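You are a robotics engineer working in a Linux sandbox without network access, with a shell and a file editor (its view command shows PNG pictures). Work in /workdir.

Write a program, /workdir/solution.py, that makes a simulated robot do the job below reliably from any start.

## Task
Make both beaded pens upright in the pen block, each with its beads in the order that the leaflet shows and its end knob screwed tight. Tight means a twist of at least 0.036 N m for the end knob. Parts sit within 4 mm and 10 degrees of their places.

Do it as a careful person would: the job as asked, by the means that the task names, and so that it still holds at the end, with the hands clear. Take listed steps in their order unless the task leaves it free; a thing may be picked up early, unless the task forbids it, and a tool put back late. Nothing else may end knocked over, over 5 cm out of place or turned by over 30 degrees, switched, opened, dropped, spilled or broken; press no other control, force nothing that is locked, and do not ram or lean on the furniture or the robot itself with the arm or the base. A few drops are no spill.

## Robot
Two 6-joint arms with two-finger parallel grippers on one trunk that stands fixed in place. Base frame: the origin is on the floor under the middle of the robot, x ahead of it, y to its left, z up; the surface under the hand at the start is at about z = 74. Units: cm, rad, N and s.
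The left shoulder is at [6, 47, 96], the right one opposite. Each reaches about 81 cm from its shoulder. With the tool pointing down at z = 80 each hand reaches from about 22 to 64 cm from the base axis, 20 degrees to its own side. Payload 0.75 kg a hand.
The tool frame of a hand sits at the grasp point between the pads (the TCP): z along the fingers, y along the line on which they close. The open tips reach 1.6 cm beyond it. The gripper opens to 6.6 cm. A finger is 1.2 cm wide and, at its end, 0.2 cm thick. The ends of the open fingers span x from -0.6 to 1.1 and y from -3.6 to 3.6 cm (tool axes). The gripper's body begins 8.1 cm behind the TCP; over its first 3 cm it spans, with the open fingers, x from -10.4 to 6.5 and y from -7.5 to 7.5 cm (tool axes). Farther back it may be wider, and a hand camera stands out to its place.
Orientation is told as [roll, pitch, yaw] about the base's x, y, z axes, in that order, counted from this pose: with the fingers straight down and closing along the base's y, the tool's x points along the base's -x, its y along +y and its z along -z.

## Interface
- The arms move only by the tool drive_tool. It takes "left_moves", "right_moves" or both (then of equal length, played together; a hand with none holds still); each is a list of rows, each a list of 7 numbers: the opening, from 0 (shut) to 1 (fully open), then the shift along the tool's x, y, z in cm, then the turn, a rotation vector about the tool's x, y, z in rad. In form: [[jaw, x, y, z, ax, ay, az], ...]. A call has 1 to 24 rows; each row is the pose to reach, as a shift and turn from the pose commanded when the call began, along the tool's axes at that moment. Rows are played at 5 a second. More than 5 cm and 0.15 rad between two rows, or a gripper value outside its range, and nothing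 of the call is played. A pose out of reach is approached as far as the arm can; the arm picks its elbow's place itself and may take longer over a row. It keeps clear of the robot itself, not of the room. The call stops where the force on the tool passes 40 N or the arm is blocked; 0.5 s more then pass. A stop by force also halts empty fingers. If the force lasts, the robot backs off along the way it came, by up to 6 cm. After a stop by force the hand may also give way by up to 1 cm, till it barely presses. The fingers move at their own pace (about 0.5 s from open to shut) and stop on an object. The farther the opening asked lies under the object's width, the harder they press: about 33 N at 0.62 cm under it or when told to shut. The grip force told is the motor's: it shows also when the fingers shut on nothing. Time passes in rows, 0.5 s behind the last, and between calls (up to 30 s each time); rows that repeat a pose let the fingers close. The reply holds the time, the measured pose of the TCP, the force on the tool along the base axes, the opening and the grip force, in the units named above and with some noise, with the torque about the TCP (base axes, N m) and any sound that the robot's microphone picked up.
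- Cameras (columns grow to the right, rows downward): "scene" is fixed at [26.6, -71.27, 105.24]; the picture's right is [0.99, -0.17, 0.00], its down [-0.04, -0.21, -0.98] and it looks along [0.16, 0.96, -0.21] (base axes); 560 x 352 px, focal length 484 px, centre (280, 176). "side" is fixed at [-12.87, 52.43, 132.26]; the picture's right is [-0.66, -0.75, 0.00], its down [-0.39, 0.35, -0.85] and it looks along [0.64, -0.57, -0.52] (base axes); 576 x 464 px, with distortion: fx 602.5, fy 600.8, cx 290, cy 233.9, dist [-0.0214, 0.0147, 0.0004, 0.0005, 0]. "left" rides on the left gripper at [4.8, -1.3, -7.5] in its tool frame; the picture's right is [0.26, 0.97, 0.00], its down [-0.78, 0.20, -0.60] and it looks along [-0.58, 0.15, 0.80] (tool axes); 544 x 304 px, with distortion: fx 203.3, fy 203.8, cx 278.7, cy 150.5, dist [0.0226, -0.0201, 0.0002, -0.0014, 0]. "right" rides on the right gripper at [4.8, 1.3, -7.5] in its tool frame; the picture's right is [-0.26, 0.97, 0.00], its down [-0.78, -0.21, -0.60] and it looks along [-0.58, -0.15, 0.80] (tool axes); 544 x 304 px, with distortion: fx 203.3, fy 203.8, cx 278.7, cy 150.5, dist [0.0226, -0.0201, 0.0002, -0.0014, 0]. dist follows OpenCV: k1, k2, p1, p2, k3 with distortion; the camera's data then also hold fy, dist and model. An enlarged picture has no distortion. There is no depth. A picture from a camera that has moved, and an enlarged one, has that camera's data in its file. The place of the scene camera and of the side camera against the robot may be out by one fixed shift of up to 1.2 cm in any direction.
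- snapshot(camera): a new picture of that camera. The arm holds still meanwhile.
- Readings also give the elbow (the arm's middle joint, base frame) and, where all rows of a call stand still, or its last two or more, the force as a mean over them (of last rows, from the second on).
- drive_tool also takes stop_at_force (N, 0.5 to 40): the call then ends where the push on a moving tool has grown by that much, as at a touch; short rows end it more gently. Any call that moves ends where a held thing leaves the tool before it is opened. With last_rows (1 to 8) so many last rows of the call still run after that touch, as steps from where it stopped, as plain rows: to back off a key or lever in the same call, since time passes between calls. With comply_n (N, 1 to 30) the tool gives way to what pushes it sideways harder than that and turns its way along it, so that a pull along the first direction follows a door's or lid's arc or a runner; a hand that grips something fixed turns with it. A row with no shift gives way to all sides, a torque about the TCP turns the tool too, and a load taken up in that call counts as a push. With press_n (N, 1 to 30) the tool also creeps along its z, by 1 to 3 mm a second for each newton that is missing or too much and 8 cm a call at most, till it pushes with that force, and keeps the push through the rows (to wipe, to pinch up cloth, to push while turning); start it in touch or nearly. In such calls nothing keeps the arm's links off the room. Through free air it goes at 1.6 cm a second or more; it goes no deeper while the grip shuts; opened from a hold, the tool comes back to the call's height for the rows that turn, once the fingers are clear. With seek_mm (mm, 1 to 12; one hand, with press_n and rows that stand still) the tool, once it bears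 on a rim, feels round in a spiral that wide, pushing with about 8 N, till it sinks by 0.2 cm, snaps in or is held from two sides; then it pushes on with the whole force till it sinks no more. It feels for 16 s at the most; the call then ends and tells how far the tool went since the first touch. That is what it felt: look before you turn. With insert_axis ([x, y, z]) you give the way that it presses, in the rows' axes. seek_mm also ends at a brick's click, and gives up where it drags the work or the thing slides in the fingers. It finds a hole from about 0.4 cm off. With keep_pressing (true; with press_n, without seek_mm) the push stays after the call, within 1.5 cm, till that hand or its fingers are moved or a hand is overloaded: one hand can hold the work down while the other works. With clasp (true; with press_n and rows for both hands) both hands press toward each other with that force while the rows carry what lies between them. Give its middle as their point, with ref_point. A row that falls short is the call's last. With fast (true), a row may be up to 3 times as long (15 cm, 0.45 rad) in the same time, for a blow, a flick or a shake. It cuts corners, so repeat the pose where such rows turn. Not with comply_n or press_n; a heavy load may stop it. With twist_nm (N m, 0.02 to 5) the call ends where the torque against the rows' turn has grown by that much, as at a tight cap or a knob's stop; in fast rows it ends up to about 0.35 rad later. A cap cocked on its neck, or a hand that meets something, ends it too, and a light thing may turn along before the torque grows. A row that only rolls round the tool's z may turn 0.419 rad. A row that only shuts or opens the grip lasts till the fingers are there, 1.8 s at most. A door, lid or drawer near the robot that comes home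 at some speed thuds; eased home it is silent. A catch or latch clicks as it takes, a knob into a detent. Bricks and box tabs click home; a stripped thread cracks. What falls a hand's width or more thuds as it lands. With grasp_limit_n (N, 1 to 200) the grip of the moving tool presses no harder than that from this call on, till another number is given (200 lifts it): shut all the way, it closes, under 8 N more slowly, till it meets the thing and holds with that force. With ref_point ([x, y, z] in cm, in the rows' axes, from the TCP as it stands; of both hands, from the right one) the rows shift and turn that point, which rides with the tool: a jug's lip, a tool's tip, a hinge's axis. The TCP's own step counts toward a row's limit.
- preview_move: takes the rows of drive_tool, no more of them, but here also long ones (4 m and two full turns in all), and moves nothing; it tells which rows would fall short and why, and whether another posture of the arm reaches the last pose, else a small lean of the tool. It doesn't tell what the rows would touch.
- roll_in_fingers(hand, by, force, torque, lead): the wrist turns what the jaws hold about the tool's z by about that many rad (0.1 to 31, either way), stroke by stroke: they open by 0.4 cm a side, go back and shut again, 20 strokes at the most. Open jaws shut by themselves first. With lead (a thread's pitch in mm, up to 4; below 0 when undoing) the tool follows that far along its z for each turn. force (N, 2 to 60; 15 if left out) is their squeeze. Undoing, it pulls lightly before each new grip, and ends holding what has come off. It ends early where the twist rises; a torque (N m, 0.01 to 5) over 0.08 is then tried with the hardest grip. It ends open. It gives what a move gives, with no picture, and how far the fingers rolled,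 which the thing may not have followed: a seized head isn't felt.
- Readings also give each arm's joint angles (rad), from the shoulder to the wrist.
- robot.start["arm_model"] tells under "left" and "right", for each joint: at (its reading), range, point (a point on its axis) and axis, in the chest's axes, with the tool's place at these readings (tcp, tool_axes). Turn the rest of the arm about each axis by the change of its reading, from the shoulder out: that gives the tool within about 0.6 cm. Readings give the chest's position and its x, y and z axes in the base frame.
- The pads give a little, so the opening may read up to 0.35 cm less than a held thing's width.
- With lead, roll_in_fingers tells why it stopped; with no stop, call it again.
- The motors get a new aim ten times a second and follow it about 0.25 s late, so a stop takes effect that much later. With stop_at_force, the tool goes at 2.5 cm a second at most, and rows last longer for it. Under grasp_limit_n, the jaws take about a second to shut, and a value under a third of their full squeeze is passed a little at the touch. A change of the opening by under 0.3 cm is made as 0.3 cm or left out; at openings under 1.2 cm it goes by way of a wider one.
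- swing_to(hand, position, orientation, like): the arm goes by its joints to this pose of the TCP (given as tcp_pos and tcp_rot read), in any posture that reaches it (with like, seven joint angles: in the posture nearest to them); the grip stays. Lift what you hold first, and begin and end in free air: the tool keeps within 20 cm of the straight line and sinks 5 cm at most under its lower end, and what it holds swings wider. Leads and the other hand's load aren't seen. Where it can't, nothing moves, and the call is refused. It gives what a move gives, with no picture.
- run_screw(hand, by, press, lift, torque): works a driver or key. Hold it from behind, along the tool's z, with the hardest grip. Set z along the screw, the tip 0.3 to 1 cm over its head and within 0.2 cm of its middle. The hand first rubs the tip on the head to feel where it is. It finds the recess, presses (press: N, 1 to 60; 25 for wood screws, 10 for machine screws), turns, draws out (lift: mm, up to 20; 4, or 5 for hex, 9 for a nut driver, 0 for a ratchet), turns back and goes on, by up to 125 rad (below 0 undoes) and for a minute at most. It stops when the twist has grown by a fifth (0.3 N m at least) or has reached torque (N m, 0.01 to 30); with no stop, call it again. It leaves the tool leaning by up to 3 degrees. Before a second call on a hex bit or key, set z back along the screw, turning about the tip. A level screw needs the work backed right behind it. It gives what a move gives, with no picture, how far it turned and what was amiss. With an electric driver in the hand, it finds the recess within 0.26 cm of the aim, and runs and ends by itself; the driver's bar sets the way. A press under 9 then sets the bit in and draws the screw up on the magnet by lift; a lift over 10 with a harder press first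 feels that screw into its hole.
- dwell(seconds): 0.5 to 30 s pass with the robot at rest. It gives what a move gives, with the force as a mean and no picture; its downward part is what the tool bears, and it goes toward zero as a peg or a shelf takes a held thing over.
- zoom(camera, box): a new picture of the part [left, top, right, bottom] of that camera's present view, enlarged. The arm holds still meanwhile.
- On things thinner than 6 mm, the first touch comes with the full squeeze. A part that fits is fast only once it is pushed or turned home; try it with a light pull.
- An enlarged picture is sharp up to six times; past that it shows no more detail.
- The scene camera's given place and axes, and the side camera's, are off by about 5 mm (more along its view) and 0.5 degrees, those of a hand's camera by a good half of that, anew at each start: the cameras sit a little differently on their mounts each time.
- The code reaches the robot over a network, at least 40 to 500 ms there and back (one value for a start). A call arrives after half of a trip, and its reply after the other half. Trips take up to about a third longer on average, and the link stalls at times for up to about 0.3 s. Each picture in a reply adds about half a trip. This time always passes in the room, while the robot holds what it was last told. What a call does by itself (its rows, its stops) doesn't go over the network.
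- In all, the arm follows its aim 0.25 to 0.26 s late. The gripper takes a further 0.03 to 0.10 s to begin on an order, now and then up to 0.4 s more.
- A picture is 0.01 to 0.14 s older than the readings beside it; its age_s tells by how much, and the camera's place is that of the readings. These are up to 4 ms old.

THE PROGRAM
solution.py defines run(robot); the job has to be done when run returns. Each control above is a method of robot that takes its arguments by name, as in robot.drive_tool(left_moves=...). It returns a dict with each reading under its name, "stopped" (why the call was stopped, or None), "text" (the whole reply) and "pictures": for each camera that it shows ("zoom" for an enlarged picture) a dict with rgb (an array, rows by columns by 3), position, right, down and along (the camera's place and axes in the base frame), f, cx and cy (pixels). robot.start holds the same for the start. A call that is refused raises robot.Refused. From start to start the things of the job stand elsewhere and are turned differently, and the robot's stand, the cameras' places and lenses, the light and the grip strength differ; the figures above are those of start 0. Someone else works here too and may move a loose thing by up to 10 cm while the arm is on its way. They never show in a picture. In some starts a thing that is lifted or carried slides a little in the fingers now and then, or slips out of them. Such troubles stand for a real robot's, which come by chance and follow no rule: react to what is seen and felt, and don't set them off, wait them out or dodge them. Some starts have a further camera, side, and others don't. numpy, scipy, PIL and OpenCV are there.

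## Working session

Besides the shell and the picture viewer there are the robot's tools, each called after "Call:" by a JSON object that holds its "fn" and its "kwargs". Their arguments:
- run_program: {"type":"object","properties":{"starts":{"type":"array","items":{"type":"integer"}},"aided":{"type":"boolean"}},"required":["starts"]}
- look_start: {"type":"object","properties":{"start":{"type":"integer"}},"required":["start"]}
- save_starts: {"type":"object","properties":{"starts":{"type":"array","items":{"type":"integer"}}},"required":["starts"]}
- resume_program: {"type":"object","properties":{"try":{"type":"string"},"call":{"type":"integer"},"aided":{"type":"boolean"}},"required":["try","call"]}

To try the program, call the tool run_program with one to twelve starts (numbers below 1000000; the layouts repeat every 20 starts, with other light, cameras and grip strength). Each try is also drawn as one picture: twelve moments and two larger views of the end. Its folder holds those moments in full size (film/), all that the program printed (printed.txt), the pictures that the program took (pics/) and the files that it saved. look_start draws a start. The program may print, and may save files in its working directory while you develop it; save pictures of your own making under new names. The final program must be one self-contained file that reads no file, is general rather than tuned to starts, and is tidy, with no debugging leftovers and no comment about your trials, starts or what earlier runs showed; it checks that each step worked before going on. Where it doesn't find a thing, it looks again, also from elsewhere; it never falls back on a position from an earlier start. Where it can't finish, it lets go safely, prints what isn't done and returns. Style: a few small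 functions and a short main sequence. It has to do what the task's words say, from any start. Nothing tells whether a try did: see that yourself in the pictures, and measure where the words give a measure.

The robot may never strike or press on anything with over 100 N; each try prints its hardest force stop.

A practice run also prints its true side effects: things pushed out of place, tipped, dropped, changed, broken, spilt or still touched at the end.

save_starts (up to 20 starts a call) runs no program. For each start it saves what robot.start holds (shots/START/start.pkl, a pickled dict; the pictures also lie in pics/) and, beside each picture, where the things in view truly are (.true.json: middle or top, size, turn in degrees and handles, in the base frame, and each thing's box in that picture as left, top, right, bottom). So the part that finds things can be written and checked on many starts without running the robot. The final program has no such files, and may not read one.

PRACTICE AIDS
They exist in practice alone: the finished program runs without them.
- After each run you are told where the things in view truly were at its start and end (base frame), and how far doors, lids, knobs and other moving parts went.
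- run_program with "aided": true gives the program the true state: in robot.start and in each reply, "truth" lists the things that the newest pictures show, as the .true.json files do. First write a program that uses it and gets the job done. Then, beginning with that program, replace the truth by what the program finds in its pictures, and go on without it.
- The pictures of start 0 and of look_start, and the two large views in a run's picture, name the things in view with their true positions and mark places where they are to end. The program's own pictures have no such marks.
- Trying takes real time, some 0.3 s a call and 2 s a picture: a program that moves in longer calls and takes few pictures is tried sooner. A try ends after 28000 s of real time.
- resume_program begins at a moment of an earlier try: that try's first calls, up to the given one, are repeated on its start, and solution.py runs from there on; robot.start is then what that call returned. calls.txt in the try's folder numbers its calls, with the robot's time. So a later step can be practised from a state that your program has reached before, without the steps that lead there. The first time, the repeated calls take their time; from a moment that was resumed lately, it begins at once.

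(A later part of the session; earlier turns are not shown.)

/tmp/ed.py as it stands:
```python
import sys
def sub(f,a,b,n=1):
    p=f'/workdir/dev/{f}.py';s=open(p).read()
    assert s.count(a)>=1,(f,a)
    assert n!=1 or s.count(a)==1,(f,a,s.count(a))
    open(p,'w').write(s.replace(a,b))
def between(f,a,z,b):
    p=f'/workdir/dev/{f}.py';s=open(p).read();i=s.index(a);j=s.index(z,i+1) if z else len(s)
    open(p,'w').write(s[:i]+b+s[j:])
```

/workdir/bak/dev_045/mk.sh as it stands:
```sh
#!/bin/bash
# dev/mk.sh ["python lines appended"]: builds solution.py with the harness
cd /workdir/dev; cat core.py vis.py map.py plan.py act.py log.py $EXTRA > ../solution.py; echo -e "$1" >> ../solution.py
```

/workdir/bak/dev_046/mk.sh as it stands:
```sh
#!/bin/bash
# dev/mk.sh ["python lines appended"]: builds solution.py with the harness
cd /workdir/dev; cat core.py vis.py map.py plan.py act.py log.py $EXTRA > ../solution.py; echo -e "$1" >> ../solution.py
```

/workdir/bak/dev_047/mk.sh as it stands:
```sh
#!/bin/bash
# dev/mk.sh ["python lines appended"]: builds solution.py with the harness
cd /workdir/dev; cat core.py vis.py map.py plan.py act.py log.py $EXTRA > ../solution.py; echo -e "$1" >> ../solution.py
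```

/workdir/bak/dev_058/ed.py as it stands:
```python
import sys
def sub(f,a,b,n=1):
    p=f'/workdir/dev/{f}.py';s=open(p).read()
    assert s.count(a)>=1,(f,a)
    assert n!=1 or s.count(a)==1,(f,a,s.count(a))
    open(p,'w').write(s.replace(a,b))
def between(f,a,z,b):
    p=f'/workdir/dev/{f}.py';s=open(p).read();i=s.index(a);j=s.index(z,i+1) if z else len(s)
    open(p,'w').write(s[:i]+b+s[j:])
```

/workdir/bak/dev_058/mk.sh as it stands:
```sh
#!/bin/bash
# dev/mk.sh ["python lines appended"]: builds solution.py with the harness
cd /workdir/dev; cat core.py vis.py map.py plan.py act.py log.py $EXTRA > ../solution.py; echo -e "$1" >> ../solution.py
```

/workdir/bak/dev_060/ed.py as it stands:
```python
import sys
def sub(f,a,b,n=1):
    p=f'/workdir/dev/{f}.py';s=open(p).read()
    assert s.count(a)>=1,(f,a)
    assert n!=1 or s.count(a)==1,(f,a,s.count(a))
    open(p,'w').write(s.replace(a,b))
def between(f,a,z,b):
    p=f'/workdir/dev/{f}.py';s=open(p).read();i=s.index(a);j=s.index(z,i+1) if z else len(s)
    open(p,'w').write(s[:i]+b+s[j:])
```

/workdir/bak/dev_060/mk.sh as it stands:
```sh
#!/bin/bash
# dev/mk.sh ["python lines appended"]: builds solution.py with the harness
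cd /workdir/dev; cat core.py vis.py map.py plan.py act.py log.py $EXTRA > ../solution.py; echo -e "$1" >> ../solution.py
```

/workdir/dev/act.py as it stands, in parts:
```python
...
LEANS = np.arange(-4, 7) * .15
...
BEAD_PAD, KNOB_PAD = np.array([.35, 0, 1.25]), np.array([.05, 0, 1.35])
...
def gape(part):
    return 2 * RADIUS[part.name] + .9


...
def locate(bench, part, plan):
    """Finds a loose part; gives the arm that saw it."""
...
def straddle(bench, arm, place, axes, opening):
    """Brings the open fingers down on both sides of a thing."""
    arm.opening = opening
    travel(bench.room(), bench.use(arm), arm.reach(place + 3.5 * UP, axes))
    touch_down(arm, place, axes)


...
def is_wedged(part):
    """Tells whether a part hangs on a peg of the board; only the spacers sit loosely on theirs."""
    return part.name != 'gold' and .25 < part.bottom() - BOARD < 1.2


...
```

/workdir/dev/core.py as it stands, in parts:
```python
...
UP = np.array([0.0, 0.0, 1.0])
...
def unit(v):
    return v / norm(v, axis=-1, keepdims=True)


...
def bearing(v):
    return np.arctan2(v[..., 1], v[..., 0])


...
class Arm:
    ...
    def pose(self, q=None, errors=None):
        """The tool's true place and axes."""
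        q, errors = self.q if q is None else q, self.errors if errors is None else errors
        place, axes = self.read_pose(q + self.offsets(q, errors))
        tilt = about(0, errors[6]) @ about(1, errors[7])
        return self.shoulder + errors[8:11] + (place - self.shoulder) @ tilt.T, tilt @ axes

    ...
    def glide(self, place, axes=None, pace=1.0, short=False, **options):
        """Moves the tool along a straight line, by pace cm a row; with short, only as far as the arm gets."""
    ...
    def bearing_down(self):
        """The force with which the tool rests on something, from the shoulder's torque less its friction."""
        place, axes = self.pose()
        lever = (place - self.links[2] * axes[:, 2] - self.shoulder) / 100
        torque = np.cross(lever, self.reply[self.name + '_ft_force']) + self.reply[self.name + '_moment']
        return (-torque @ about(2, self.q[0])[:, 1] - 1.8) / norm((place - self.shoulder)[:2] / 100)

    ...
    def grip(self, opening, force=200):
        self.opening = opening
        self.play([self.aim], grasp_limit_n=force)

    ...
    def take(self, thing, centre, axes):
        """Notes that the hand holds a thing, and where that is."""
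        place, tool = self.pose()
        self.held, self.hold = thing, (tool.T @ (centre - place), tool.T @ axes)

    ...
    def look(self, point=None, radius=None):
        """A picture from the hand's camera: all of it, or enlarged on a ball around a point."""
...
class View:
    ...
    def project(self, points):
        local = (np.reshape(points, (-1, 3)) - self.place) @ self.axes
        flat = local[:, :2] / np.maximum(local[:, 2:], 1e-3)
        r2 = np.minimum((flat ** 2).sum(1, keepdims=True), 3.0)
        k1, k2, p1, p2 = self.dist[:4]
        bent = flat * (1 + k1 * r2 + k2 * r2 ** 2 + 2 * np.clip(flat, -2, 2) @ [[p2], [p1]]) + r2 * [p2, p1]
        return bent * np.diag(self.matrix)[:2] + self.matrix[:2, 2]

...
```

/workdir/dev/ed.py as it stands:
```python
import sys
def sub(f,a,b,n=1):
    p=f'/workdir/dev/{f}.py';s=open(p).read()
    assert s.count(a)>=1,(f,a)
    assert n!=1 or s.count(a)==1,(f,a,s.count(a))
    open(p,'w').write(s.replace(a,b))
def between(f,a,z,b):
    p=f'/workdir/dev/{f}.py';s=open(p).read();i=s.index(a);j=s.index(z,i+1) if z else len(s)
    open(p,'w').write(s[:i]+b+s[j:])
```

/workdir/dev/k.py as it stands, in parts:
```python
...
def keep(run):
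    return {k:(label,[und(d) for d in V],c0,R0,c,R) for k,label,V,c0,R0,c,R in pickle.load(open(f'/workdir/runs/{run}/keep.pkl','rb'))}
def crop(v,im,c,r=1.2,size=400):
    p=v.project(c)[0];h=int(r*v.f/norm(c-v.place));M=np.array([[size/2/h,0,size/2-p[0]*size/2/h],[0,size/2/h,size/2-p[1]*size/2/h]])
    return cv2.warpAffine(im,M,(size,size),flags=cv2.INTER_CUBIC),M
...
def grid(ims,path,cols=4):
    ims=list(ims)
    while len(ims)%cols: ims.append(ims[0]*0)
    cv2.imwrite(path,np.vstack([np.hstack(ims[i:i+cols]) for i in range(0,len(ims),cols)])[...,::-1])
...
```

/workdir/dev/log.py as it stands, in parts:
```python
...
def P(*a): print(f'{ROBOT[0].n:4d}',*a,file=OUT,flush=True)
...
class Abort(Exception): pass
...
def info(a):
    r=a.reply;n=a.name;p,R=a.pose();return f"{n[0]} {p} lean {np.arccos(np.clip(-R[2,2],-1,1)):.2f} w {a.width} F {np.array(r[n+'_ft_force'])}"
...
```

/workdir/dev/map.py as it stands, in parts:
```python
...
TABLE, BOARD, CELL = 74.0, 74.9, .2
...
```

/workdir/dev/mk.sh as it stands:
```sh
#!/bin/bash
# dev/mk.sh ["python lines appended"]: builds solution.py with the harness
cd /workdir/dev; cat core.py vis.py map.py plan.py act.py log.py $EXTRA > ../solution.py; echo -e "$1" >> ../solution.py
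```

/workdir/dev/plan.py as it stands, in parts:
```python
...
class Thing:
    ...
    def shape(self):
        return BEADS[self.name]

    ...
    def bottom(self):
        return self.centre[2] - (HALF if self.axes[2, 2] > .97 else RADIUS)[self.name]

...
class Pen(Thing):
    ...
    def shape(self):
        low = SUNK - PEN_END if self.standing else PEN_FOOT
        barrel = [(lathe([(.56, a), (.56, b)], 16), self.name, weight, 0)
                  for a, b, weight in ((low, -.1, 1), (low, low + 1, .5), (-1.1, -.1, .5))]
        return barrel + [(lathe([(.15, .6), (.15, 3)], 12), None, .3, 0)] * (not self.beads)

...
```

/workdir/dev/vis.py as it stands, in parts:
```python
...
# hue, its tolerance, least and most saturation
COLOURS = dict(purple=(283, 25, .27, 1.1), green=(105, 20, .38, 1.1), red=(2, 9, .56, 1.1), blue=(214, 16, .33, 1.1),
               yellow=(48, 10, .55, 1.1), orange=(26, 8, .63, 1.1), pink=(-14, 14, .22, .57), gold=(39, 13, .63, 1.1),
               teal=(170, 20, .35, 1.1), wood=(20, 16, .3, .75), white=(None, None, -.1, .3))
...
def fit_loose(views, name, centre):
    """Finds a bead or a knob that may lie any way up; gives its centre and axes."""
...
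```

View /workdir/runs/050_start37/exp.jpg

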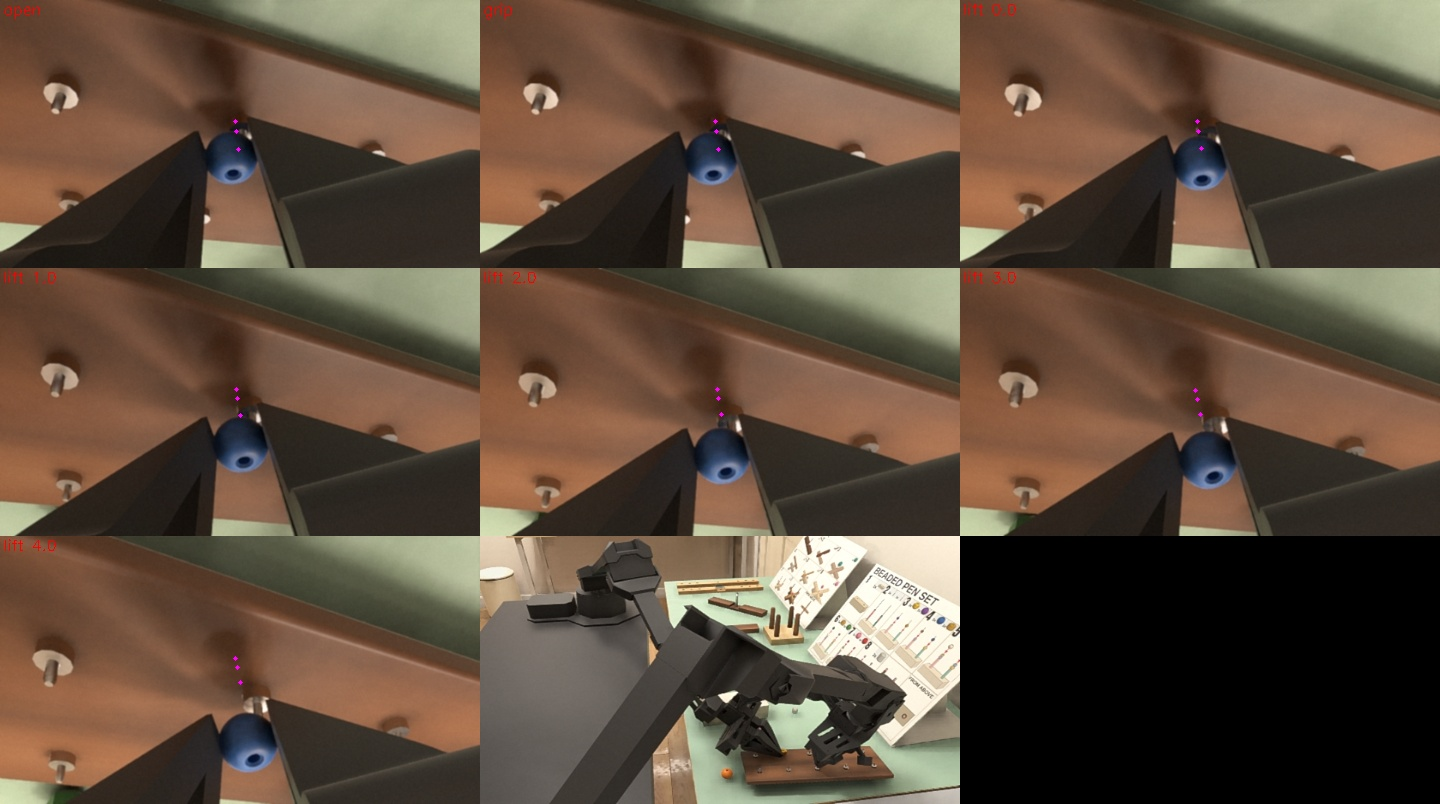

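```bash
cd /workdir; grep "stock" runs/060_start57/log.txt | head -2 | cut -c1-330; grep -E "#[0-9]+ gold" runs/060_start57/log.txt | cut -c1-120
cat > dev/_v.py <<'E'
exec(open('/workdir/dev/k.py').read())
ims=[]
for run,k in (('060_start57',46),('060_start61',42),('056_start41',44),('056_start46',93),('047_start37',46),('045_start26',75)):
    label,V,c0,R0,c,R=keep(run)[k]
    for v in V[:2]:
        im,M=crop(v,v.rgb,c-.5*UP,1.5,320)
        for z in (0,-.7,BOARD-c[2]):
            x=v.project(c+z*UP)[0];cv2.circle(im,tuple((M@[*x,1]).astype(int).tolist()),2,(255,0,255),-1)
        d=unit(v.place-c)
        cv2.putText(im,f'{run} az {np.degrees(bearing(d)):.0f} el {np.degrees(np.arcsin(d[2])):.0f}',(3,14),0,.45,(255,255,0),1);ims.append(im)
grid(ims,'/tmp/a.jpg',4)
E
dev/py dev/_v.py
```

```text
  50   stock [34.8  3.8 77.8] pink [45. 26. 76.] teal [44. 21. 76.] purple [56.  3. 75.] green [ 51. -10.  75.] red [32. -6. 75.] blue [ 46. -18.  76.] pink [39. -3. 75.] orange [ 30. -15.  75.] yellow [50.  1. 75.] gold [ 51. -13.  76.] gold [ 41. -13.  76.] white [45.  2. 76.] knob [44. 14. 75.] knob [48.  2. 75.]
 217   stock [34.84  3.86 77.8 ] pink [39.  4. 83.] standing teal [31.  4. 83.] standing purple [55.  3. 75.] green [ 51. -10.  75.] red [32. -6. 75.] blue [ 46. -18.  76.] pink [38. -3. 75.] orange [ 30. -15.  75.] yellow [50.  1. 75.] gold [ 51. -13.  76.] gold [ 41. -13.  76.] white [46.  2. 75.] knob [44. 14. 75.] knob [28. 
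 293   #38 gold [ 51.24 -13.47  75.9 ] moved [-0.    0.02  0.  ] tilt 0 sc [1.13 1.07] body [0.58 0.55]
```

View /tmp/a.jpg

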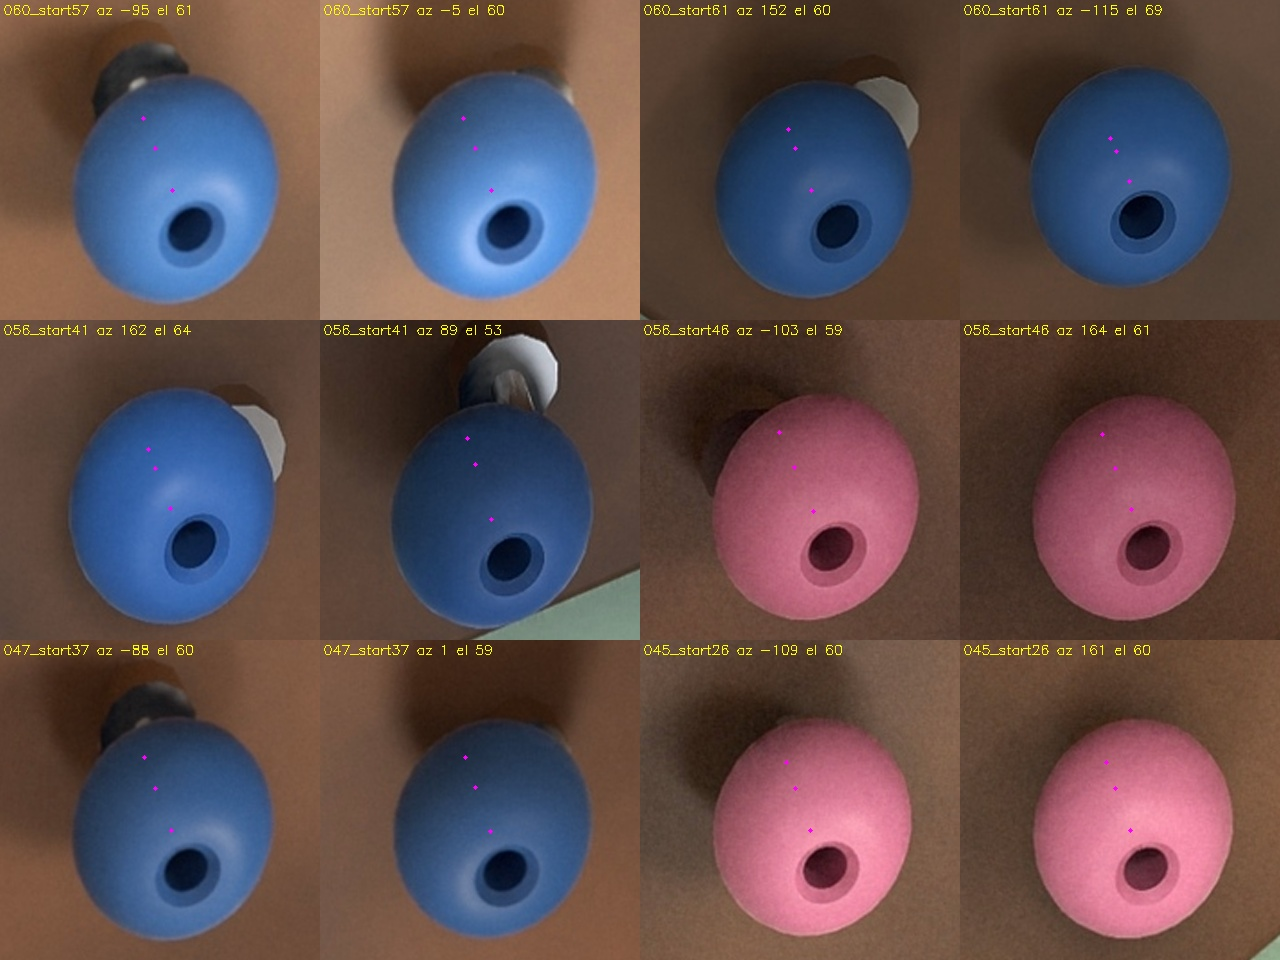

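```bash
cd /workdir; cat > dev/_e.py <<'E'
from ed import *
sub('vis',"purple=(283, 25, .27, 1.1)","purple=(290, 33, .27, 1.1)")
sub('vis',"pink=(-14, 14, .22, .57)","pink=(-13, 15, .22, .57)")
E
dev/py dev/_e.py
cat > dev/x_peg.py <<'E'

# ---- peg experiment
def stand_pen(bench, pen):
    part=next(p for p in bench.loose if p.name==WHICH[min(WHICH,key=lambda t:abs(t-ROBOT[0].start['time']))])
    plan=functools.partial(choose,bench,part,{arm: 4 * (LEANS - .3) ** 2 for arm in bench.arms},False)
    locate(bench,part,plan);arm,place,axes,_=plan();P('wedged',is_wedged(part),place,'closing',axes[:,1])
    ims=[];c=part.centre.copy()
    def shot(label,r=3):
        v=arm.look(c-.5*UP,r);im=cv2.resize(v.rgb,(400,224));p=v.project([c,c-.72*UP,[*c[:2],BOARD]])*400/v.rgb.shape[1]
        for x in p: cv2.circle(im,tuple(int(a) for a in x),2,(255,0,255),-1)
        cv2.putText(im,label,(3,14),0,.5,(255,0,0),1);ims.append(im)
        P(label,info(arm),'%.1f'%arm.bearing_down())
    try: VARIANT(bench,arm,part,place,axes,shot)
    finally:
        while len(ims)%4: ims.append(ims[0]*0)
        cv2.imwrite('exp.jpg',np.vstack([np.hstack(ims[i:i+4]) for i in range(0,len(ims),4)])[...,::-1])
    raise Abort()
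WHICH={170:'blue',124:'blue',120:'pink'}
RESUME=[f'/workdir/runs/{r}/ck_15.pkl' for r in ('060_start57','060_start61','056_start46')]
def slow_open(bench,arm,part,place,axes,shot):
    straddle(bench,arm,place,axes,gape(part));shot('start')
    arm.grip(0,7);shot('light')
    arm.glide(place-.4*UP,axes,touching=True);shot('down')
    w=arm.width
    for k in (.3,.6,.9):
        arm.grip(w+k);shot('open %.1f'%k)
    arm.glide(place+3.5*UP,axes,touching=True);shot('up',5)
def high_firm(bench,arm,part,place,axes,shot):
    straddle(bench,arm,place+.3*UP,axes,gape(part));shot('start')
    arm.grip(0,25);shot('firm')
    arm.glide(place+1.3*UP,axes,touching=True);shot('lift')
    arm.glide(place+2.3*UP,axes,touching=True);shot('lift',5)
E
EXTRA=x_peg.py dev/mk.sh 'VARIANT=slow_open'
```

```text
(no output)
```

Call:
{"fn": "resume_program", "kwargs": {"try": "060_start57", "call": 75}}

```text
start 57: the program ran to its end; ended at 213 s after 25 calls; force stops 0; side effects: none; picture: runs/061_start57/film.png
truly, at the start (base frame, cm): pen block middle [34.8, 4.0, 75.9], turned 5.0 degrees; round bead middle [55.5, 3.2, 74.7], turned 61.0 degrees; spacer bead middle [41.2, -13.1, 75.8], turned -92.0 degrees; large bead middle [45.6, 1.8, 75.0], turned -90.0 degrees; faceted bead middle [51.4, -9.6, 74.7], turned 158.0 degrees; round bead middle [32.1, -6.0, 74.7], turned 44.0 degrees; pen blank middle [44.4, 26.8, 76.2], turned -94.0 degrees; faceted bead middle [50.2, 0.9, 74.7], turned -138.0 degrees; round bead middle [46.2, -18.0, 76.1], turned 34.0 degrees; large bead middle [30.3, -15.1, 75.0], turned -58.0 degrees; spacer bead middle [51.2, -13.4, 75.8], turned -92.0 degrees; round bead middle [38.5, -2.6, 74.7], turned 98.0 degrees;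 pen blank middle [44.1, 21.2, 76.2], turned -94.0 degrees; end knob middle [44.4, 14.1, 74.7], turned 22.0 degrees; end knob middle [48.2, 2.0, 74.7], turned -87.0 degrees; yarn peg middle [53.6, 36.7, 79.2], turned -90.0 degrees
truly, at the end (base frame, cm): pen block middle [34.8, 4.0, 75.9], turned 5.0 degrees; round bead middle [55.5, 3.2, 74.7], turned 61.0 degrees; spacer bead middle [41.1, -13.1, 75.8], turned -89.0 degrees; large bead middle [45.6, 1.8, 75.0], turned -90.0 degrees; faceted bead middle [51.4, -9.6, 74.7], turned 158.0 degrees; round bead middle [32.1, -6.0, 74.7], turned 44.0 degrees; pen blank middle [44.4, 26.8, 76.2], turned -94.0 degrees; faceted bead middle [50.2, 0.9, 74.7], turned -137.0 degrees; round bead middle [53.1, -0.4, 74.7], turned 159.0 degrees; large bead middle [30.3, -15.1, 75.0], turned -58.0 degrees; spacer bead middle [51.1, -13.3, 75.8], turned -92.0 degrees; round bead middle [38.5, -2.6, 74.7], turned 98.0 degrees; pen blank middle [44.1, 21.2, 76.2], turned -94.0 degrees; end knob middle [44.4, 14.1, 74.7], turned 22.0 degrees; end knob middle [27.8, 13.6, 74.7], turned -156.0 degrees; bead board middle [46.1, -15.8, 74.9], turned -91.0 degrees
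"solution.py", line 2007, in attempt
    return step(bench, *things)
  File "solution.py", line 2253, in stand_pen
    raise Abort()
<run_path>.Abort
```

```bash
cd /workdir; grep -E "^ +[0-9]+ " runs/061_start57/log.txt | cut -c1-170
```

```text
  75 == 15 t=0 stand_pen pink pen
  80   #0 blue [ 46.24 -18.11  76.11] moved [-0.  0.  0.] tilt 1 sc [1.05 0.98] body [0.62 0.51]
  80 wedged True [ 46.25 -18.15  77.41] closing [-0.87 -0.5   0.  ]
  87   sunk True None n 4 0.5 0.2 4.3 -0.6 | -1.0 -0.5 1.8 -2.0 | end [-1.75 -0.98 -0.15] f -1.1
  88 start r [ 46.08 -18.24  77.4 ] lean 0.30 w 2.51 F [-8.4 -5.   2.1] -1.1
  89   grip r [ 46.04 -18.18  77.32] lean 0.30 w 1.54 F [-8.1 -4.3  2.5]
  90 light r [ 46.04 -18.18  77.32] lean 0.30 w 1.54 F [-8.1 -4.3  2.5] -0.8
  92 down r [ 46.21 -18.    77.31] lean 0.30 w 1.54 F [-9.8 -4.9  6.8] 2.7
  94 open 0.3 r [ 46.17 -18.    77.31] lean 0.30 w 1.86 F [-4.7 -2.1  1. ] -2.1
  96 open 0.6 r [ 46.17 -18.01  77.31] lean 0.30 w 2.16 F [-3.4 -2.2  0.2] -2.9
  98 open 0.9 r [ 46.14 -18.01  77.32] lean 0.31 w 2.46 F [-3.6 -2.5  0.3] -2.8
 100 up r [ 46.14 -18.12  80.82] lean 0.30 w 2.46 F [ 1.5  0.1 -5.8] -9.1
 100 Traceback (most recent call last):
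 100 END t=212 cpu 3
```

View /workdir/runs/061_start57/exp.jpg

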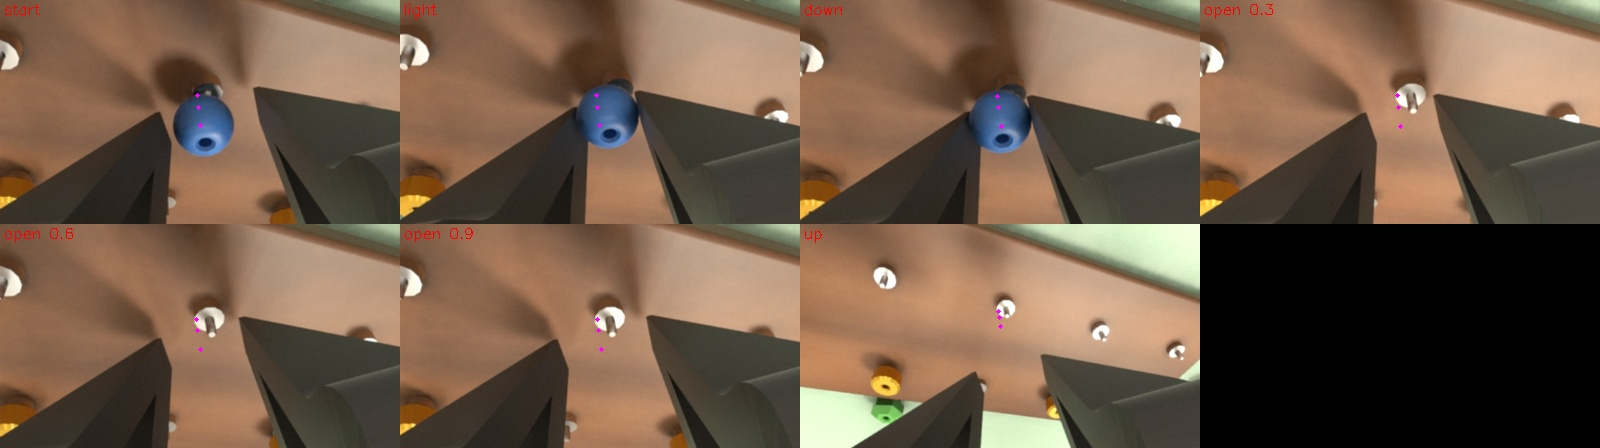

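```bash
cd /workdir; cat >> dev/x_peg.py <<'E'
def keep_hold(bench,arm,part,place,axes,shot):
    straddle(bench,arm,place,axes,gape(part));shot('start')
    arm.grip(0,7);shot('light')
    arm.glide(place-.4*UP,axes,touching=True);shot('down')
    for z in (.6,1.4,2.2):
        arm.glide(place+z*UP,axes,touching=True);shot('lift %.1f'%z,3+z)
E
EXTRA=x_peg.py dev/mk.sh 'VARIANT=keep_hold'
```

```text
(no output)
```

Call:
{"fn": "resume_program", "kwargs": {"try": "060_start57", "call": 75}}

```text
start 57: the program ran to its end; ended at 214 s after 23 calls; force stops 0; side effects: bp bead11 is still touched; picture: runs/062_start57/film.png
truly, at the start (base frame, cm): pen block middle [34.8, 4.0, 75.9], turned 5.0 degrees; round bead middle [55.5, 3.2, 74.7], turned 61.0 degrees; spacer bead middle [41.2, -13.1, 75.8], turned -92.0 degrees; large bead middle [45.6, 1.8, 75.0], turned -90.0 degrees; faceted bead middle [51.4, -9.6, 74.7], turned 158.0 degrees; round bead middle [32.1, -6.0, 74.7], turned 44.0 degrees; pen blank middle [44.4, 26.8, 76.2], turned -94.0 degrees; faceted bead middle [50.2, 0.9, 74.7], turned -138.0 degrees; round bead middle [46.2, -18.0, 76.1], turned 34.0 degrees; large bead middle [30.3, -15.1, 75.0], turned -58.0 degrees; spacer bead middle [51.2, -13.4, 75.8], turned -92.0 degrees; round bead middle [38.5, -2.6, 74.7], turned 98.0 degrees; pen blank middle [44.1, 21.2, 76.2], turned -94.0 degrees; end knob middle [44.4, 14.1, 74.7], turned 22.0 degrees; end knob middle [48.2, 2.0, 74.7], turned -87.0 degrees; yarn peg middle [53.6, 36.7, 79.2], turned -90.0 degrees
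truly, at the end (base frame, cm): pen block middle [34.8, 4.0, 75.9], turned 5.0 degrees; round bead middle [55.5, 3.2, 74.7], turned 61.0 degrees; spacer bead middle [40.8, -13.2, 75.8], turned -86.0 degrees; large bead middle [45.6, 1.8, 75.0], turned -90.0 degrees; faceted bead middle [51.4, -9.6, 74.7], turned 158.0 degrees; round bead middle [32.1, -6.0, 74.7], turned 44.0 degrees; pen blank middle [44.4, 26.8, 76.2], turned -94.0 degrees; faceted bead middle [50.2, 0.9, 74.7], turned -137.0 degrees; round bead middle [46.3, -18.5, 78.0], turned 5.0 degrees; large bead middle [30.3, -15.1, 75.0], turned -58.0 degrees; spacer bead middle [50.8, -13.6, 75.8], turned -88.0 degrees; round bead middle [38.5, -2.6, 74.7], turned 98.0 degrees; pen blank middle [44.1, 21.2, 76.2], turned -94.0 degrees; end knob middle [44.4, 14.1, 74.7], turned 22.0 degrees; end knob middle [27.8, 13.6, 74.7], turned -156.0 degrees; bead board middle [45.7, -16.0, 74.9], turned -92.0 degrees
"solution.py", line 2007, in attempt
    return step(bench, *things)
  File "solution.py", line 2253, in stand_pen
    raise Abort()
<run_path>.Abort
```

```bash
cd /workdir; grep -E "^ +[0-9]+ " runs/062_start57/log.txt | cut -c1-170
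```

```text
  75 == 15 t=0 stand_pen pink pen
  80   #0 blue [ 46.24 -18.12  76.11] moved [-0.  0.  0.] tilt 1 sc [1.06 0.98] body [0.62 0.52]
  80 wedged True [ 46.26 -18.15  77.41] closing [-0.87 -0.5   0.  ]
  87   sunk True None n 4 -0.3 0.2 3.3 -0.3 | 0.4 0.5 2.2 -0.7 | end [0.16 0.24 0.32] f -2.0
  88 start r [ 46.28 -18.13  77.44] lean 0.30 w 2.51 F [3.8 2.1 2.2] -2.0
  89   grip r [ 46.25 -18.18  77.3 ] lean 0.31 w 1.67 F [5.9 3.  2.4]
  90 light r [ 46.25 -18.18  77.3 ] lean 0.31 w 1.67 F [5.9 3.  2.4] -1.8
  92 down r [ 46.25 -18.18  77.15] lean 0.30 w 1.7 F [-7.1 -3.4  7.4] 3.3
  94 lift 0.6 r [ 46.23 -18.24  77.9 ] lean 0.29 w 1.51 F [ 4.5  1.9 -0.9] -4.2
  96 lift 1.4 r [ 46.21 -18.14  78.69] lean 0.30 w 1.51 F [ 4.9  3.  -4.9] -8.3
  98 lift 2.2 r [ 46.12 -18.21  79.38] lean 0.30 w 1.51 F [-0.2  1.7 -5.1] -8.3
  98 Traceback (most recent call last):
  98 END t=214 cpu 4
```

View /workdir/runs/062_start57/exp.jpg

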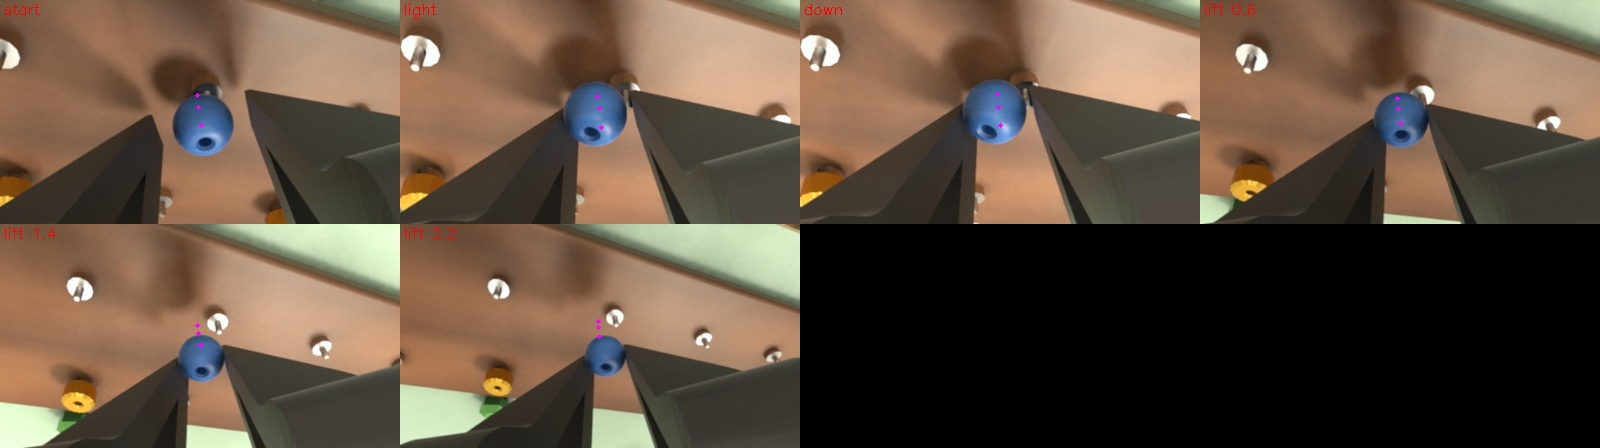

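```bash
cd /workdir; cat >> dev/x_peg.py <<'E'
def keep_put(bench,arm,part,place,axes,shot):
    straddle(bench,arm,place,axes,gape(part));shot('start')
    arm.grip(0,7);shot('light')
    arm.glide(place-.4*UP,axes,touching=True);shot('down')
    for z in (.8,2):
        arm.glide(place+z*UP,axes,touching=True);shot('lift %.1f'%z,3+z)
    p,R=arm.pose();point=p+R@(BEAD_PAD+[0,0,.2])
    arm.take(part,*fit_loose([arm.look(point,1.6)],part.name,point));P('hold',arm.hold[0],arm.hold[1][:,2])
E
EXTRA=x_peg.py dev/mk.sh 'VARIANT=keep_put'
```

```text
(no output)
```

Call:
{"fn": "resume_program", "kwargs": {"try": "060_start61", "call": 55}}

```text
start 61: the program ran to its end; ended at 153 s after 21 calls; force stops 0; side effects: bp bead11 is still touched; picture: runs/063_start61/film.png
truly, at the start (base frame, cm): pen block middle [49.6, -1.6, 75.9], turned -84.0 degrees; round bead middle [41.9, -14.0, 74.8], turned 128.0 degrees; spacer bead middle [40.9, -17.4, 75.8], turned -90.0 degrees; large bead middle [62.0, -18.5, 75.0], turned -34.0 degrees; faceted bead middle [58.2, -4.6, 74.7], turned 36.0 degrees; round bead middle [28.5, -23.0, 74.7], turned -114.0 degrees; pen blank middle [42.1, 21.0, 76.2], turned -84.0 degrees; faceted bead middle [57.6, -8.7, 74.7], turned -86.0 degrees; round bead middle [35.5, -23.1, 76.0], turned 95.0 degrees; large bead middle [38.1, -7.5, 75.0], turned -3.0 degrees; spacer bead middle [50.9, -17.4, 75.8], turned -90.0 degrees; round bead middle [63.7, -25.9, 74.7], turned -79.0 degrees; pen blank middle [42.7, 15.5, 76.2], turned -84.0 degrees; end knob middle [30.8, -10.9, 74.7], turned -61.0 degrees; end knob middle [35.3, -1.7, 74.7], turned 40.0 degrees; pen rest middle [45.5, 18.6, 75.0], turned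 -84.0 degrees
truly, at the end (base frame, cm): pen block middle [49.6, -1.6, 75.9], turned -84.0 degrees; round bead middle [41.9, -14.0, 74.8], turned 128.0 degrees; spacer bead middle [41.0, -17.5, 75.8], turned -84.0 degrees; large bead middle [62.0, -18.5, 75.0], turned -34.0 degrees; faceted bead middle [58.2, -4.6, 74.7], turned 36.0 degrees; round bead middle [28.5, -23.0, 74.7], turned -114.0 degrees; pen blank middle [42.1, 21.0, 76.2], turned -84.0 degrees; faceted bead middle [57.6, -8.7, 74.7], turned -86.0 degrees; round bead middle [35.4, -23.2, 78.3], turned 70.0 degrees; large bead middle [38.1, -7.5, 75.0], turned -3.0 degrees; spacer bead middle [51.0, -17.5, 75.8], turned -88.0 degrees; round bead middle [63.7, -25.9, 74.7], turned -79.0 degrees; pen blank middle [42.7, 15.5, 76.2], turned -84.0 degrees; end knob middle [30.8, -10.9, 74.7], turned -61.0 degrees; end knob middle [35.3, -1.7, 74.7], turned 40.0 degrees; bead board middle [46.0, -20.1, 74.9], turned -90.0 degrees
"solution.py", line 2007, in attempt
    return step(bench, *things)
  File "solution.py", line 2253, in stand_pen
    raise Abort()
<run_path>.Abort
```

Call:
{"fn": "resume_program", "kwargs": {"try": "056_start46", "call": 54}}

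```text
start 46: the program ran to its end; ended at 290 s after 85 calls; force stops 0; side effects: bp bead14 is still touched; picture: runs/064_start46/film.png
truly, at the start (base frame, cm): pen block middle [58.5, -5.0, 75.9], turned -85.0 degrees; round bead middle [40.4, -12.4, 74.7], turned -130.0 degrees; spacer bead middle [38.8, -22.1, 75.8], turned -89.0 degrees; large bead middle [45.5, -14.9, 75.0], turned 1.0 degrees; faceted bead middle [47.7, -4.7, 74.7], turned 26.0 degrees; round bead middle [52.1, -30.7, 74.8], turned 174.0 degrees; pen blank middle [53.9, 15.4, 76.2], turned -95.0 degrees; faceted bead middle [37.4, -32.3, 74.7], turned -162.0 degrees; round bead middle [49.0, -12.0, 74.7], turned -18.0 degrees; large bead middle [39.5, -4.6, 75.0], turned -32.0 degrees; spacer bead middle [48.8, -22.0, 75.8], turned -89.0 degrees; round bead middle [53.6, -26.9, 76.1], turned -94.0 degrees; pen blank middle [53.4, 9.8, 76.2], turned -95.0 degrees; end knob middle [36.1, 4.9, 74.7], turned 135.0 degrees; end knob middle [43.8, -1.4, 74.7], turned -147.0 degrees; spacer ring middle [32.4, 26.5, 75.0], turned -90.0 degrees
truly, at the end (base frame, cm): pen block middle [58.5, -5.0, 75.9], turned -85.0 degrees; round bead middle [40.4, -12.4, 74.7], turned -130.0 degrees; spacer bead middle [39.8, -22.5, 75.8], turned -88.0 degrees; large bead middle [45.5, -14.9, 75.0], turned 1.0 degrees; faceted bead middle [47.7, -4.7, 74.7], turned 26.0 degrees; round bead middle [52.3, -32.8, 74.7], turned -151.0 degrees; pen blank middle [53.9, 15.4, 76.2], turned -95.0 degrees; faceted bead middle [37.4, -32.3, 74.7], turned -162.0 degrees; round bead middle [49.0, -12.0, 74.7], turned -18.0 degrees; large bead middle [39.5, -4.6, 75.0], turned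 -32.0 degrees; spacer bead middle [49.8, -22.5, 75.8], turned -85.0 degrees; round bead middle [53.6, -28.8, 77.6], turned -89.0 degrees; pen blank middle [53.4, 9.8, 76.2], turned -95.0 degrees; end knob middle [36.1, 4.9, 74.7], turned 135.0 degrees; end knob middle [43.8, -1.4, 74.7], turned -147.0 degrees; bead board middle [44.7, -25.1, 74.9], turned -90.0 degrees
the right arm stopped in row 1 (right hand): the held thing left the tool; the commanded pose is now the measured one
"solution.py", line 2007, in attempt
    return step(bench, *things)
  File "solution.py", line 2253, in stand_pen
    raise Abort()
<run_path>.Abort
```

Call:
{"fn": "resume_program", "kwargs": {"try": "060_start57", "call": 75}}

```text
start 57: the program ran to its end; ended at 353 s after 86 calls; force stops 0; side effects: bp bead11 is still touched; picture: runs/065_start57/film.png
truly, at the start (base frame, cm): pen block middle [34.8, 4.0, 75.9], turned 5.0 degrees; round bead middle [55.5, 3.2, 74.7], turned 61.0 degrees; spacer bead middle [41.2, -13.1, 75.8], turned -92.0 degrees; large bead middle [45.6, 1.8, 75.0], turned -90.0 degrees; faceted bead middle [51.4, -9.6, 74.7], turned 158.0 degrees; round bead middle [32.1, -6.0, 74.7], turned 44.0 degrees; pen blank middle [44.4, 26.8, 76.2], turned -94.0 degrees; faceted bead middle [50.2, 0.9, 74.7], turned -138.0 degrees; round bead middle [46.2, -18.0, 76.1], turned 34.0 degrees; large bead middle [30.3, -15.1, 75.0], turned -58.0 degrees; spacer bead middle [51.2, -13.4, 75.8], turned -92.0 degrees; round bead middle [38.5, -2.6, 74.7], turned 98.0 degrees; pen blank middle [44.1, 21.2, 76.2], turned -94.0 degrees; end knob middle [44.4, 14.1, 74.7], turned 22.0 degrees; end knob middle [48.2, 2.0, 74.7],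 turned -87.0 degrees; yarn peg middle [53.6, 36.7, 79.2], turned -90.0 degrees
truly, at the end (base frame, cm): pen block middle [34.8, 4.0, 75.9], turned 5.0 degrees; round bead middle [55.5, 3.2, 74.7], turned 61.0 degrees; spacer bead middle [41.0, -14.4, 75.8], turned -95.0 degrees; large bead middle [45.6, 1.8, 75.0], turned -90.0 degrees; faceted bead middle [51.4, -9.6, 74.7], turned 158.0 degrees; round bead middle [32.1, -6.0, 74.7], turned 44.0 degrees; pen blank middle [44.4, 26.8, 76.2], turned -94.0 degrees; faceted bead middle [50.2, 0.9, 74.7], turned -137.0 degrees; round bead middle [47.2, -19.1, 77.8], turned 40.0 degrees; large bead middle [30.3, -15.1, 75.0], turned -58.0 degrees; spacer bead middle [51.0, -14.0, 75.8], turned -94.0 degrees; round bead middle [38.5, -2.6, 74.7], turned 98.0 degrees; pen blank middle [44.1, 21.2, 76.2], turned -94.0 degrees; end knob middle [44.4, 14.1, 74.7], turned 22.0 degrees; end knob middle [27.8, 13.6, 74.7], turned -156.0 degrees; bead board middle [46.1, -16.8, 74.9], turned -88.0 degrees
the right arm stopped in row 1 (right hand): the held thing left the tool; the commanded pose is now the measured one
"solution.py", line 2007, in attempt
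    return step(bench, *things)
  File "solution.py", line 2253, in stand_pen
    raise Abort()
<run_path>.Abort
```

```bash
cd /workdir; cat > dev/pegs.sh <<'E'
#!/bin/bash
cd /workdir; for r in "$@"; do echo $r; grep -E "^ +[0-9]+ " runs/$r/log.txt | grep -v -E "==|sunk|grip |Trace|END|start" | cut -c1-130; done
dev/py -c "
import cv2,sys,numpy as np
I=[cv2.imread(f'runs/{r}/exp.jpg') for r in sys.argv[1:]]
T=[[i[y:y+224,x+60:x+340] for y in range(0,len(i),224) for x in range(0,1600,400)] for i in I]
T=[[t for t in r if t.max()>20] for r in T];n=max(map(len,T))
cv2.imwrite('/tmp/a.jpg',np.vstack([np.hstack(r+[r[0]*0]*(n-len(r))) for r in T]))" "$@"
E
chmod +x dev/pegs.sh; dev/pegs.sh 063_start61 064_start46 065_start57
```

```text
063_start61
  60   #0 blue [ 35.18 -23.63  75.9 ] moved [-0. -0.  0.] tilt 4 sc [1.12 1.05] body [0.65 0.57]
  60 wedged True [ 35.21 -23.64  77.2 ] closing [-0.34 -0.94  0.  ]
  69 light r [ 35.27 -23.47  77.06] lean 0.31 w 1.61 F [-0.6 -1.2  3.5] -0.7
  71 down r [ 35.24 -23.47  77.01] lean 0.30 w 1.61 F [6.  4.5 2.8] -2.1
  73 lift 0.8 r [ 35.14 -23.79  78.03] lean 0.30 w 1.58 F [-0.1  1.8 -6.5] -11.4
  75 lift 2.0 r [ 35.22 -23.73  79.34] lean 0.30 w 1.58 F [ 1.4  0.4 -5.8] -10.6
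  76   #2 blue [ 35.07 -23.66  78.2 ] moved [ 0.01 -0.01  0.01] tilt 22 sc [0.91] body [0.48]
  76 hold [ 0.19 -0.01  1.13] [-0.07 -0.31 -0.95]
064_start46
  58   #0 pink [ 53.55 -26.84  76.21] moved [-0.    0.   -0.01] tilt 0 sc [1.06 1.1 ] body [0.6  0.65]
  58 wedged True [ 53.55 -26.88  77.51] closing [-1.  0.  0.]
  67 STOP stopped in row 1 (right hand): the held thing left the tool; the commanded pose is now the measured one
  67 SAID the right arm stopped in row 1 (right hand): the held thing left the tool; the commanded pose is now the measured one
  67 RECOVER
 119 survey 24
 119   stock [58.54 -4.93 77.8 ] pink [54. 16. 76.] teal [54. 10. 76.] purple [ 40. -12.  75.] green [48. -5. 75.] red [ 52. -33. 
 123   #2 pink [ 53.56 -28.78  75.68] moved [ 0.   -0.   -0.01] tilt 0 sc [1.1 1.1] body [0.65 0.66]
 123 wedged False [ 53.56 -28.81  76.98] closing [-1.  0.  0.]
 132 light r [ 53.52 -28.85  76.93] lean 0.30 w 1.59 F [-10.2  -2.8   2.5] -0.8
 134 down r [ 53.66 -28.82  76.9 ] lean 0.30 w 1.59 F [-6.2 -1.8  7.2] 2.9
 136 lift 0.8 r [ 53.55 -28.9   77.73] lean 0.30 w 1.59 F [ 4.4  0.8 -5.7] -8.7
 138 lift 2.0 r [ 53.52 -28.86  78.94] lean 0.30 w 1.59 F [ 7.3  1.3 -6.2] -9.4
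 139   #4 pink [ 53.52 -28.8   77.77] moved [ 0.    0.02 -0.02] tilt 0 sc [0.95] body [0.53]
 139 hold [ 0.28 -0.01  1.14] [-0.29  0.   -0.96]
065_start57
  80   #0 blue [ 46.22 -18.13  76.09] moved [-0. -0. -0.] tilt 0 sc [1.01 0.94] body [0.59 0.5 ]
  80 wedged True [ 46.24 -18.16  77.39] closing [-0.87 -0.5   0.  ]
  89 STOP stopped in row 1 (right hand): the held thing left the tool; the commanded pose is now the measured one
  89 SAID the right arm stopped in row 1 (right hand): the held thing left the tool; the commanded pose is now the measured one
  89 RECOVER
 141 survey 24
 141   stock [34.8   3.92 77.8 ] pink [45. 26. 76.] teal [44. 21. 76.] purple [55.  3. 75.] green [ 51. -10.  75.] red [32. -6. 75
 145   #2 blue [ 47.35 -19.26  75.61] moved [ 0.   -0.   -0.01] tilt 0 sc [0.98 1.02] body [0.55 0.58]
 145 wedged False [ 47.32 -19.24  76.91] closing [0.34 0.94 0.  ]
 154 light r [ 47.41 -19.1   76.77] lean 0.31 w 1.54 F [ 0.1 -0.3  6.3] 1.7
 156 down r [ 47.45 -19.06  76.78] lean 0.30 w 1.54 F [0.9 1.1 9.8] 4.9
 158 lift 0.8 r [ 47.26 -19.21  77.85] lean 0.30 w 1.54 F [ 7.7  7.3 -6.1] -9.0
 160 lift 2.0 r [ 47.2  -19.18  78.99] lean 0.30 w 1.54 F [ 0.6  0.1 -6.4] -9.1
 161   #4 blue [ 47.35 -19.21  77.79] moved [ 0.06 -0.    0.29] tilt 0 sc [1.04] body [0.61]
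 161 hold [0.21 0.02 1.19] [-0.29  0.   -0.96]
```

View /tmp/a.jpg

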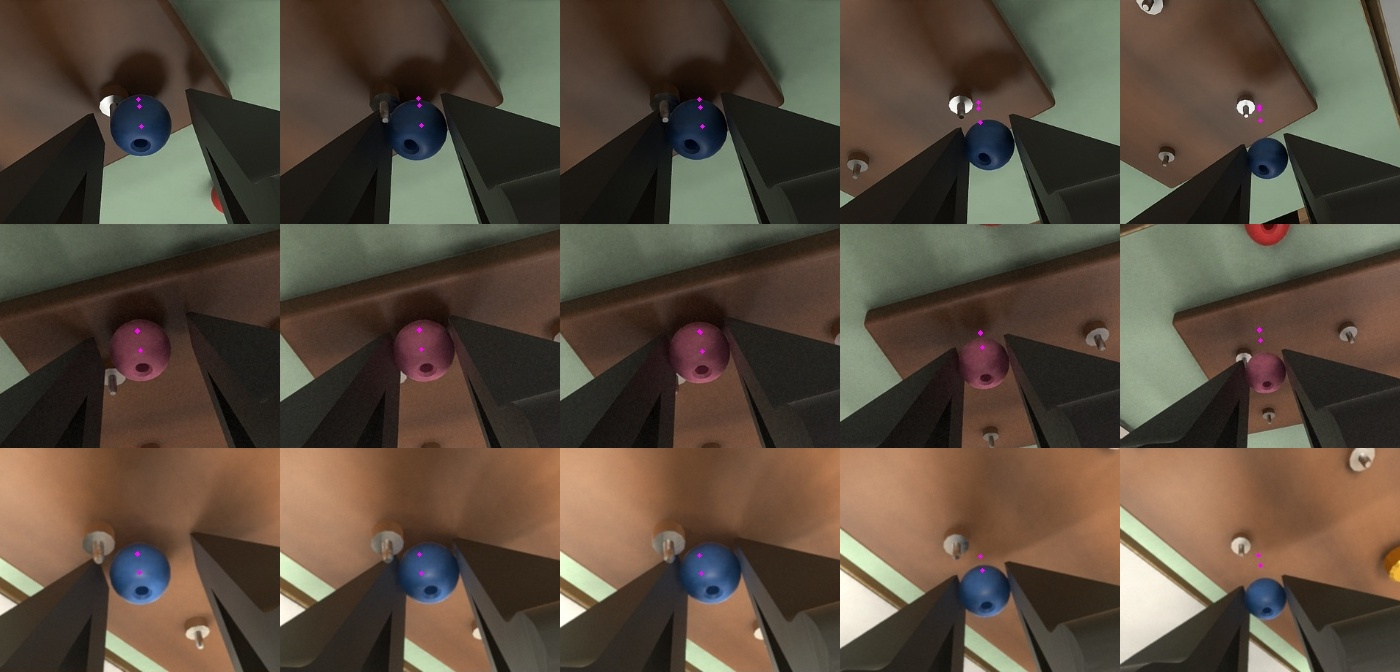

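```bash
cd /workdir; cat >> dev/x_peg.py <<'E'
def deep(bench,arm,part,place,axes,shot):
    place=place-(part.bottom()-BOARD-.1)*UP
    straddle(bench,arm,place,axes,gape(part));shot('start')
    try:
        arm.grip(0,7);shot('light')
        arm.glide(place-.4*UP,axes,touching=True);shot('down')
        for z in (1,2.4):
            arm.glide(place+z*UP,axes,touching=True);shot('lift %.1f'%z,3+z)
    except Stopped:
        shot('lost',6);return
    p,R=arm.pose();point=p+R@BEAD_PAD
    arm.take(part,*fit_loose([arm.look(point,1.6)],part.name,point));P('hold',arm.hold[0],arm.hold[1][:,2])
E
EXTRA=x_peg.py dev/mk.sh 'VARIANT=deep;ABORT[0]=0'
```

```text
(no output)
```

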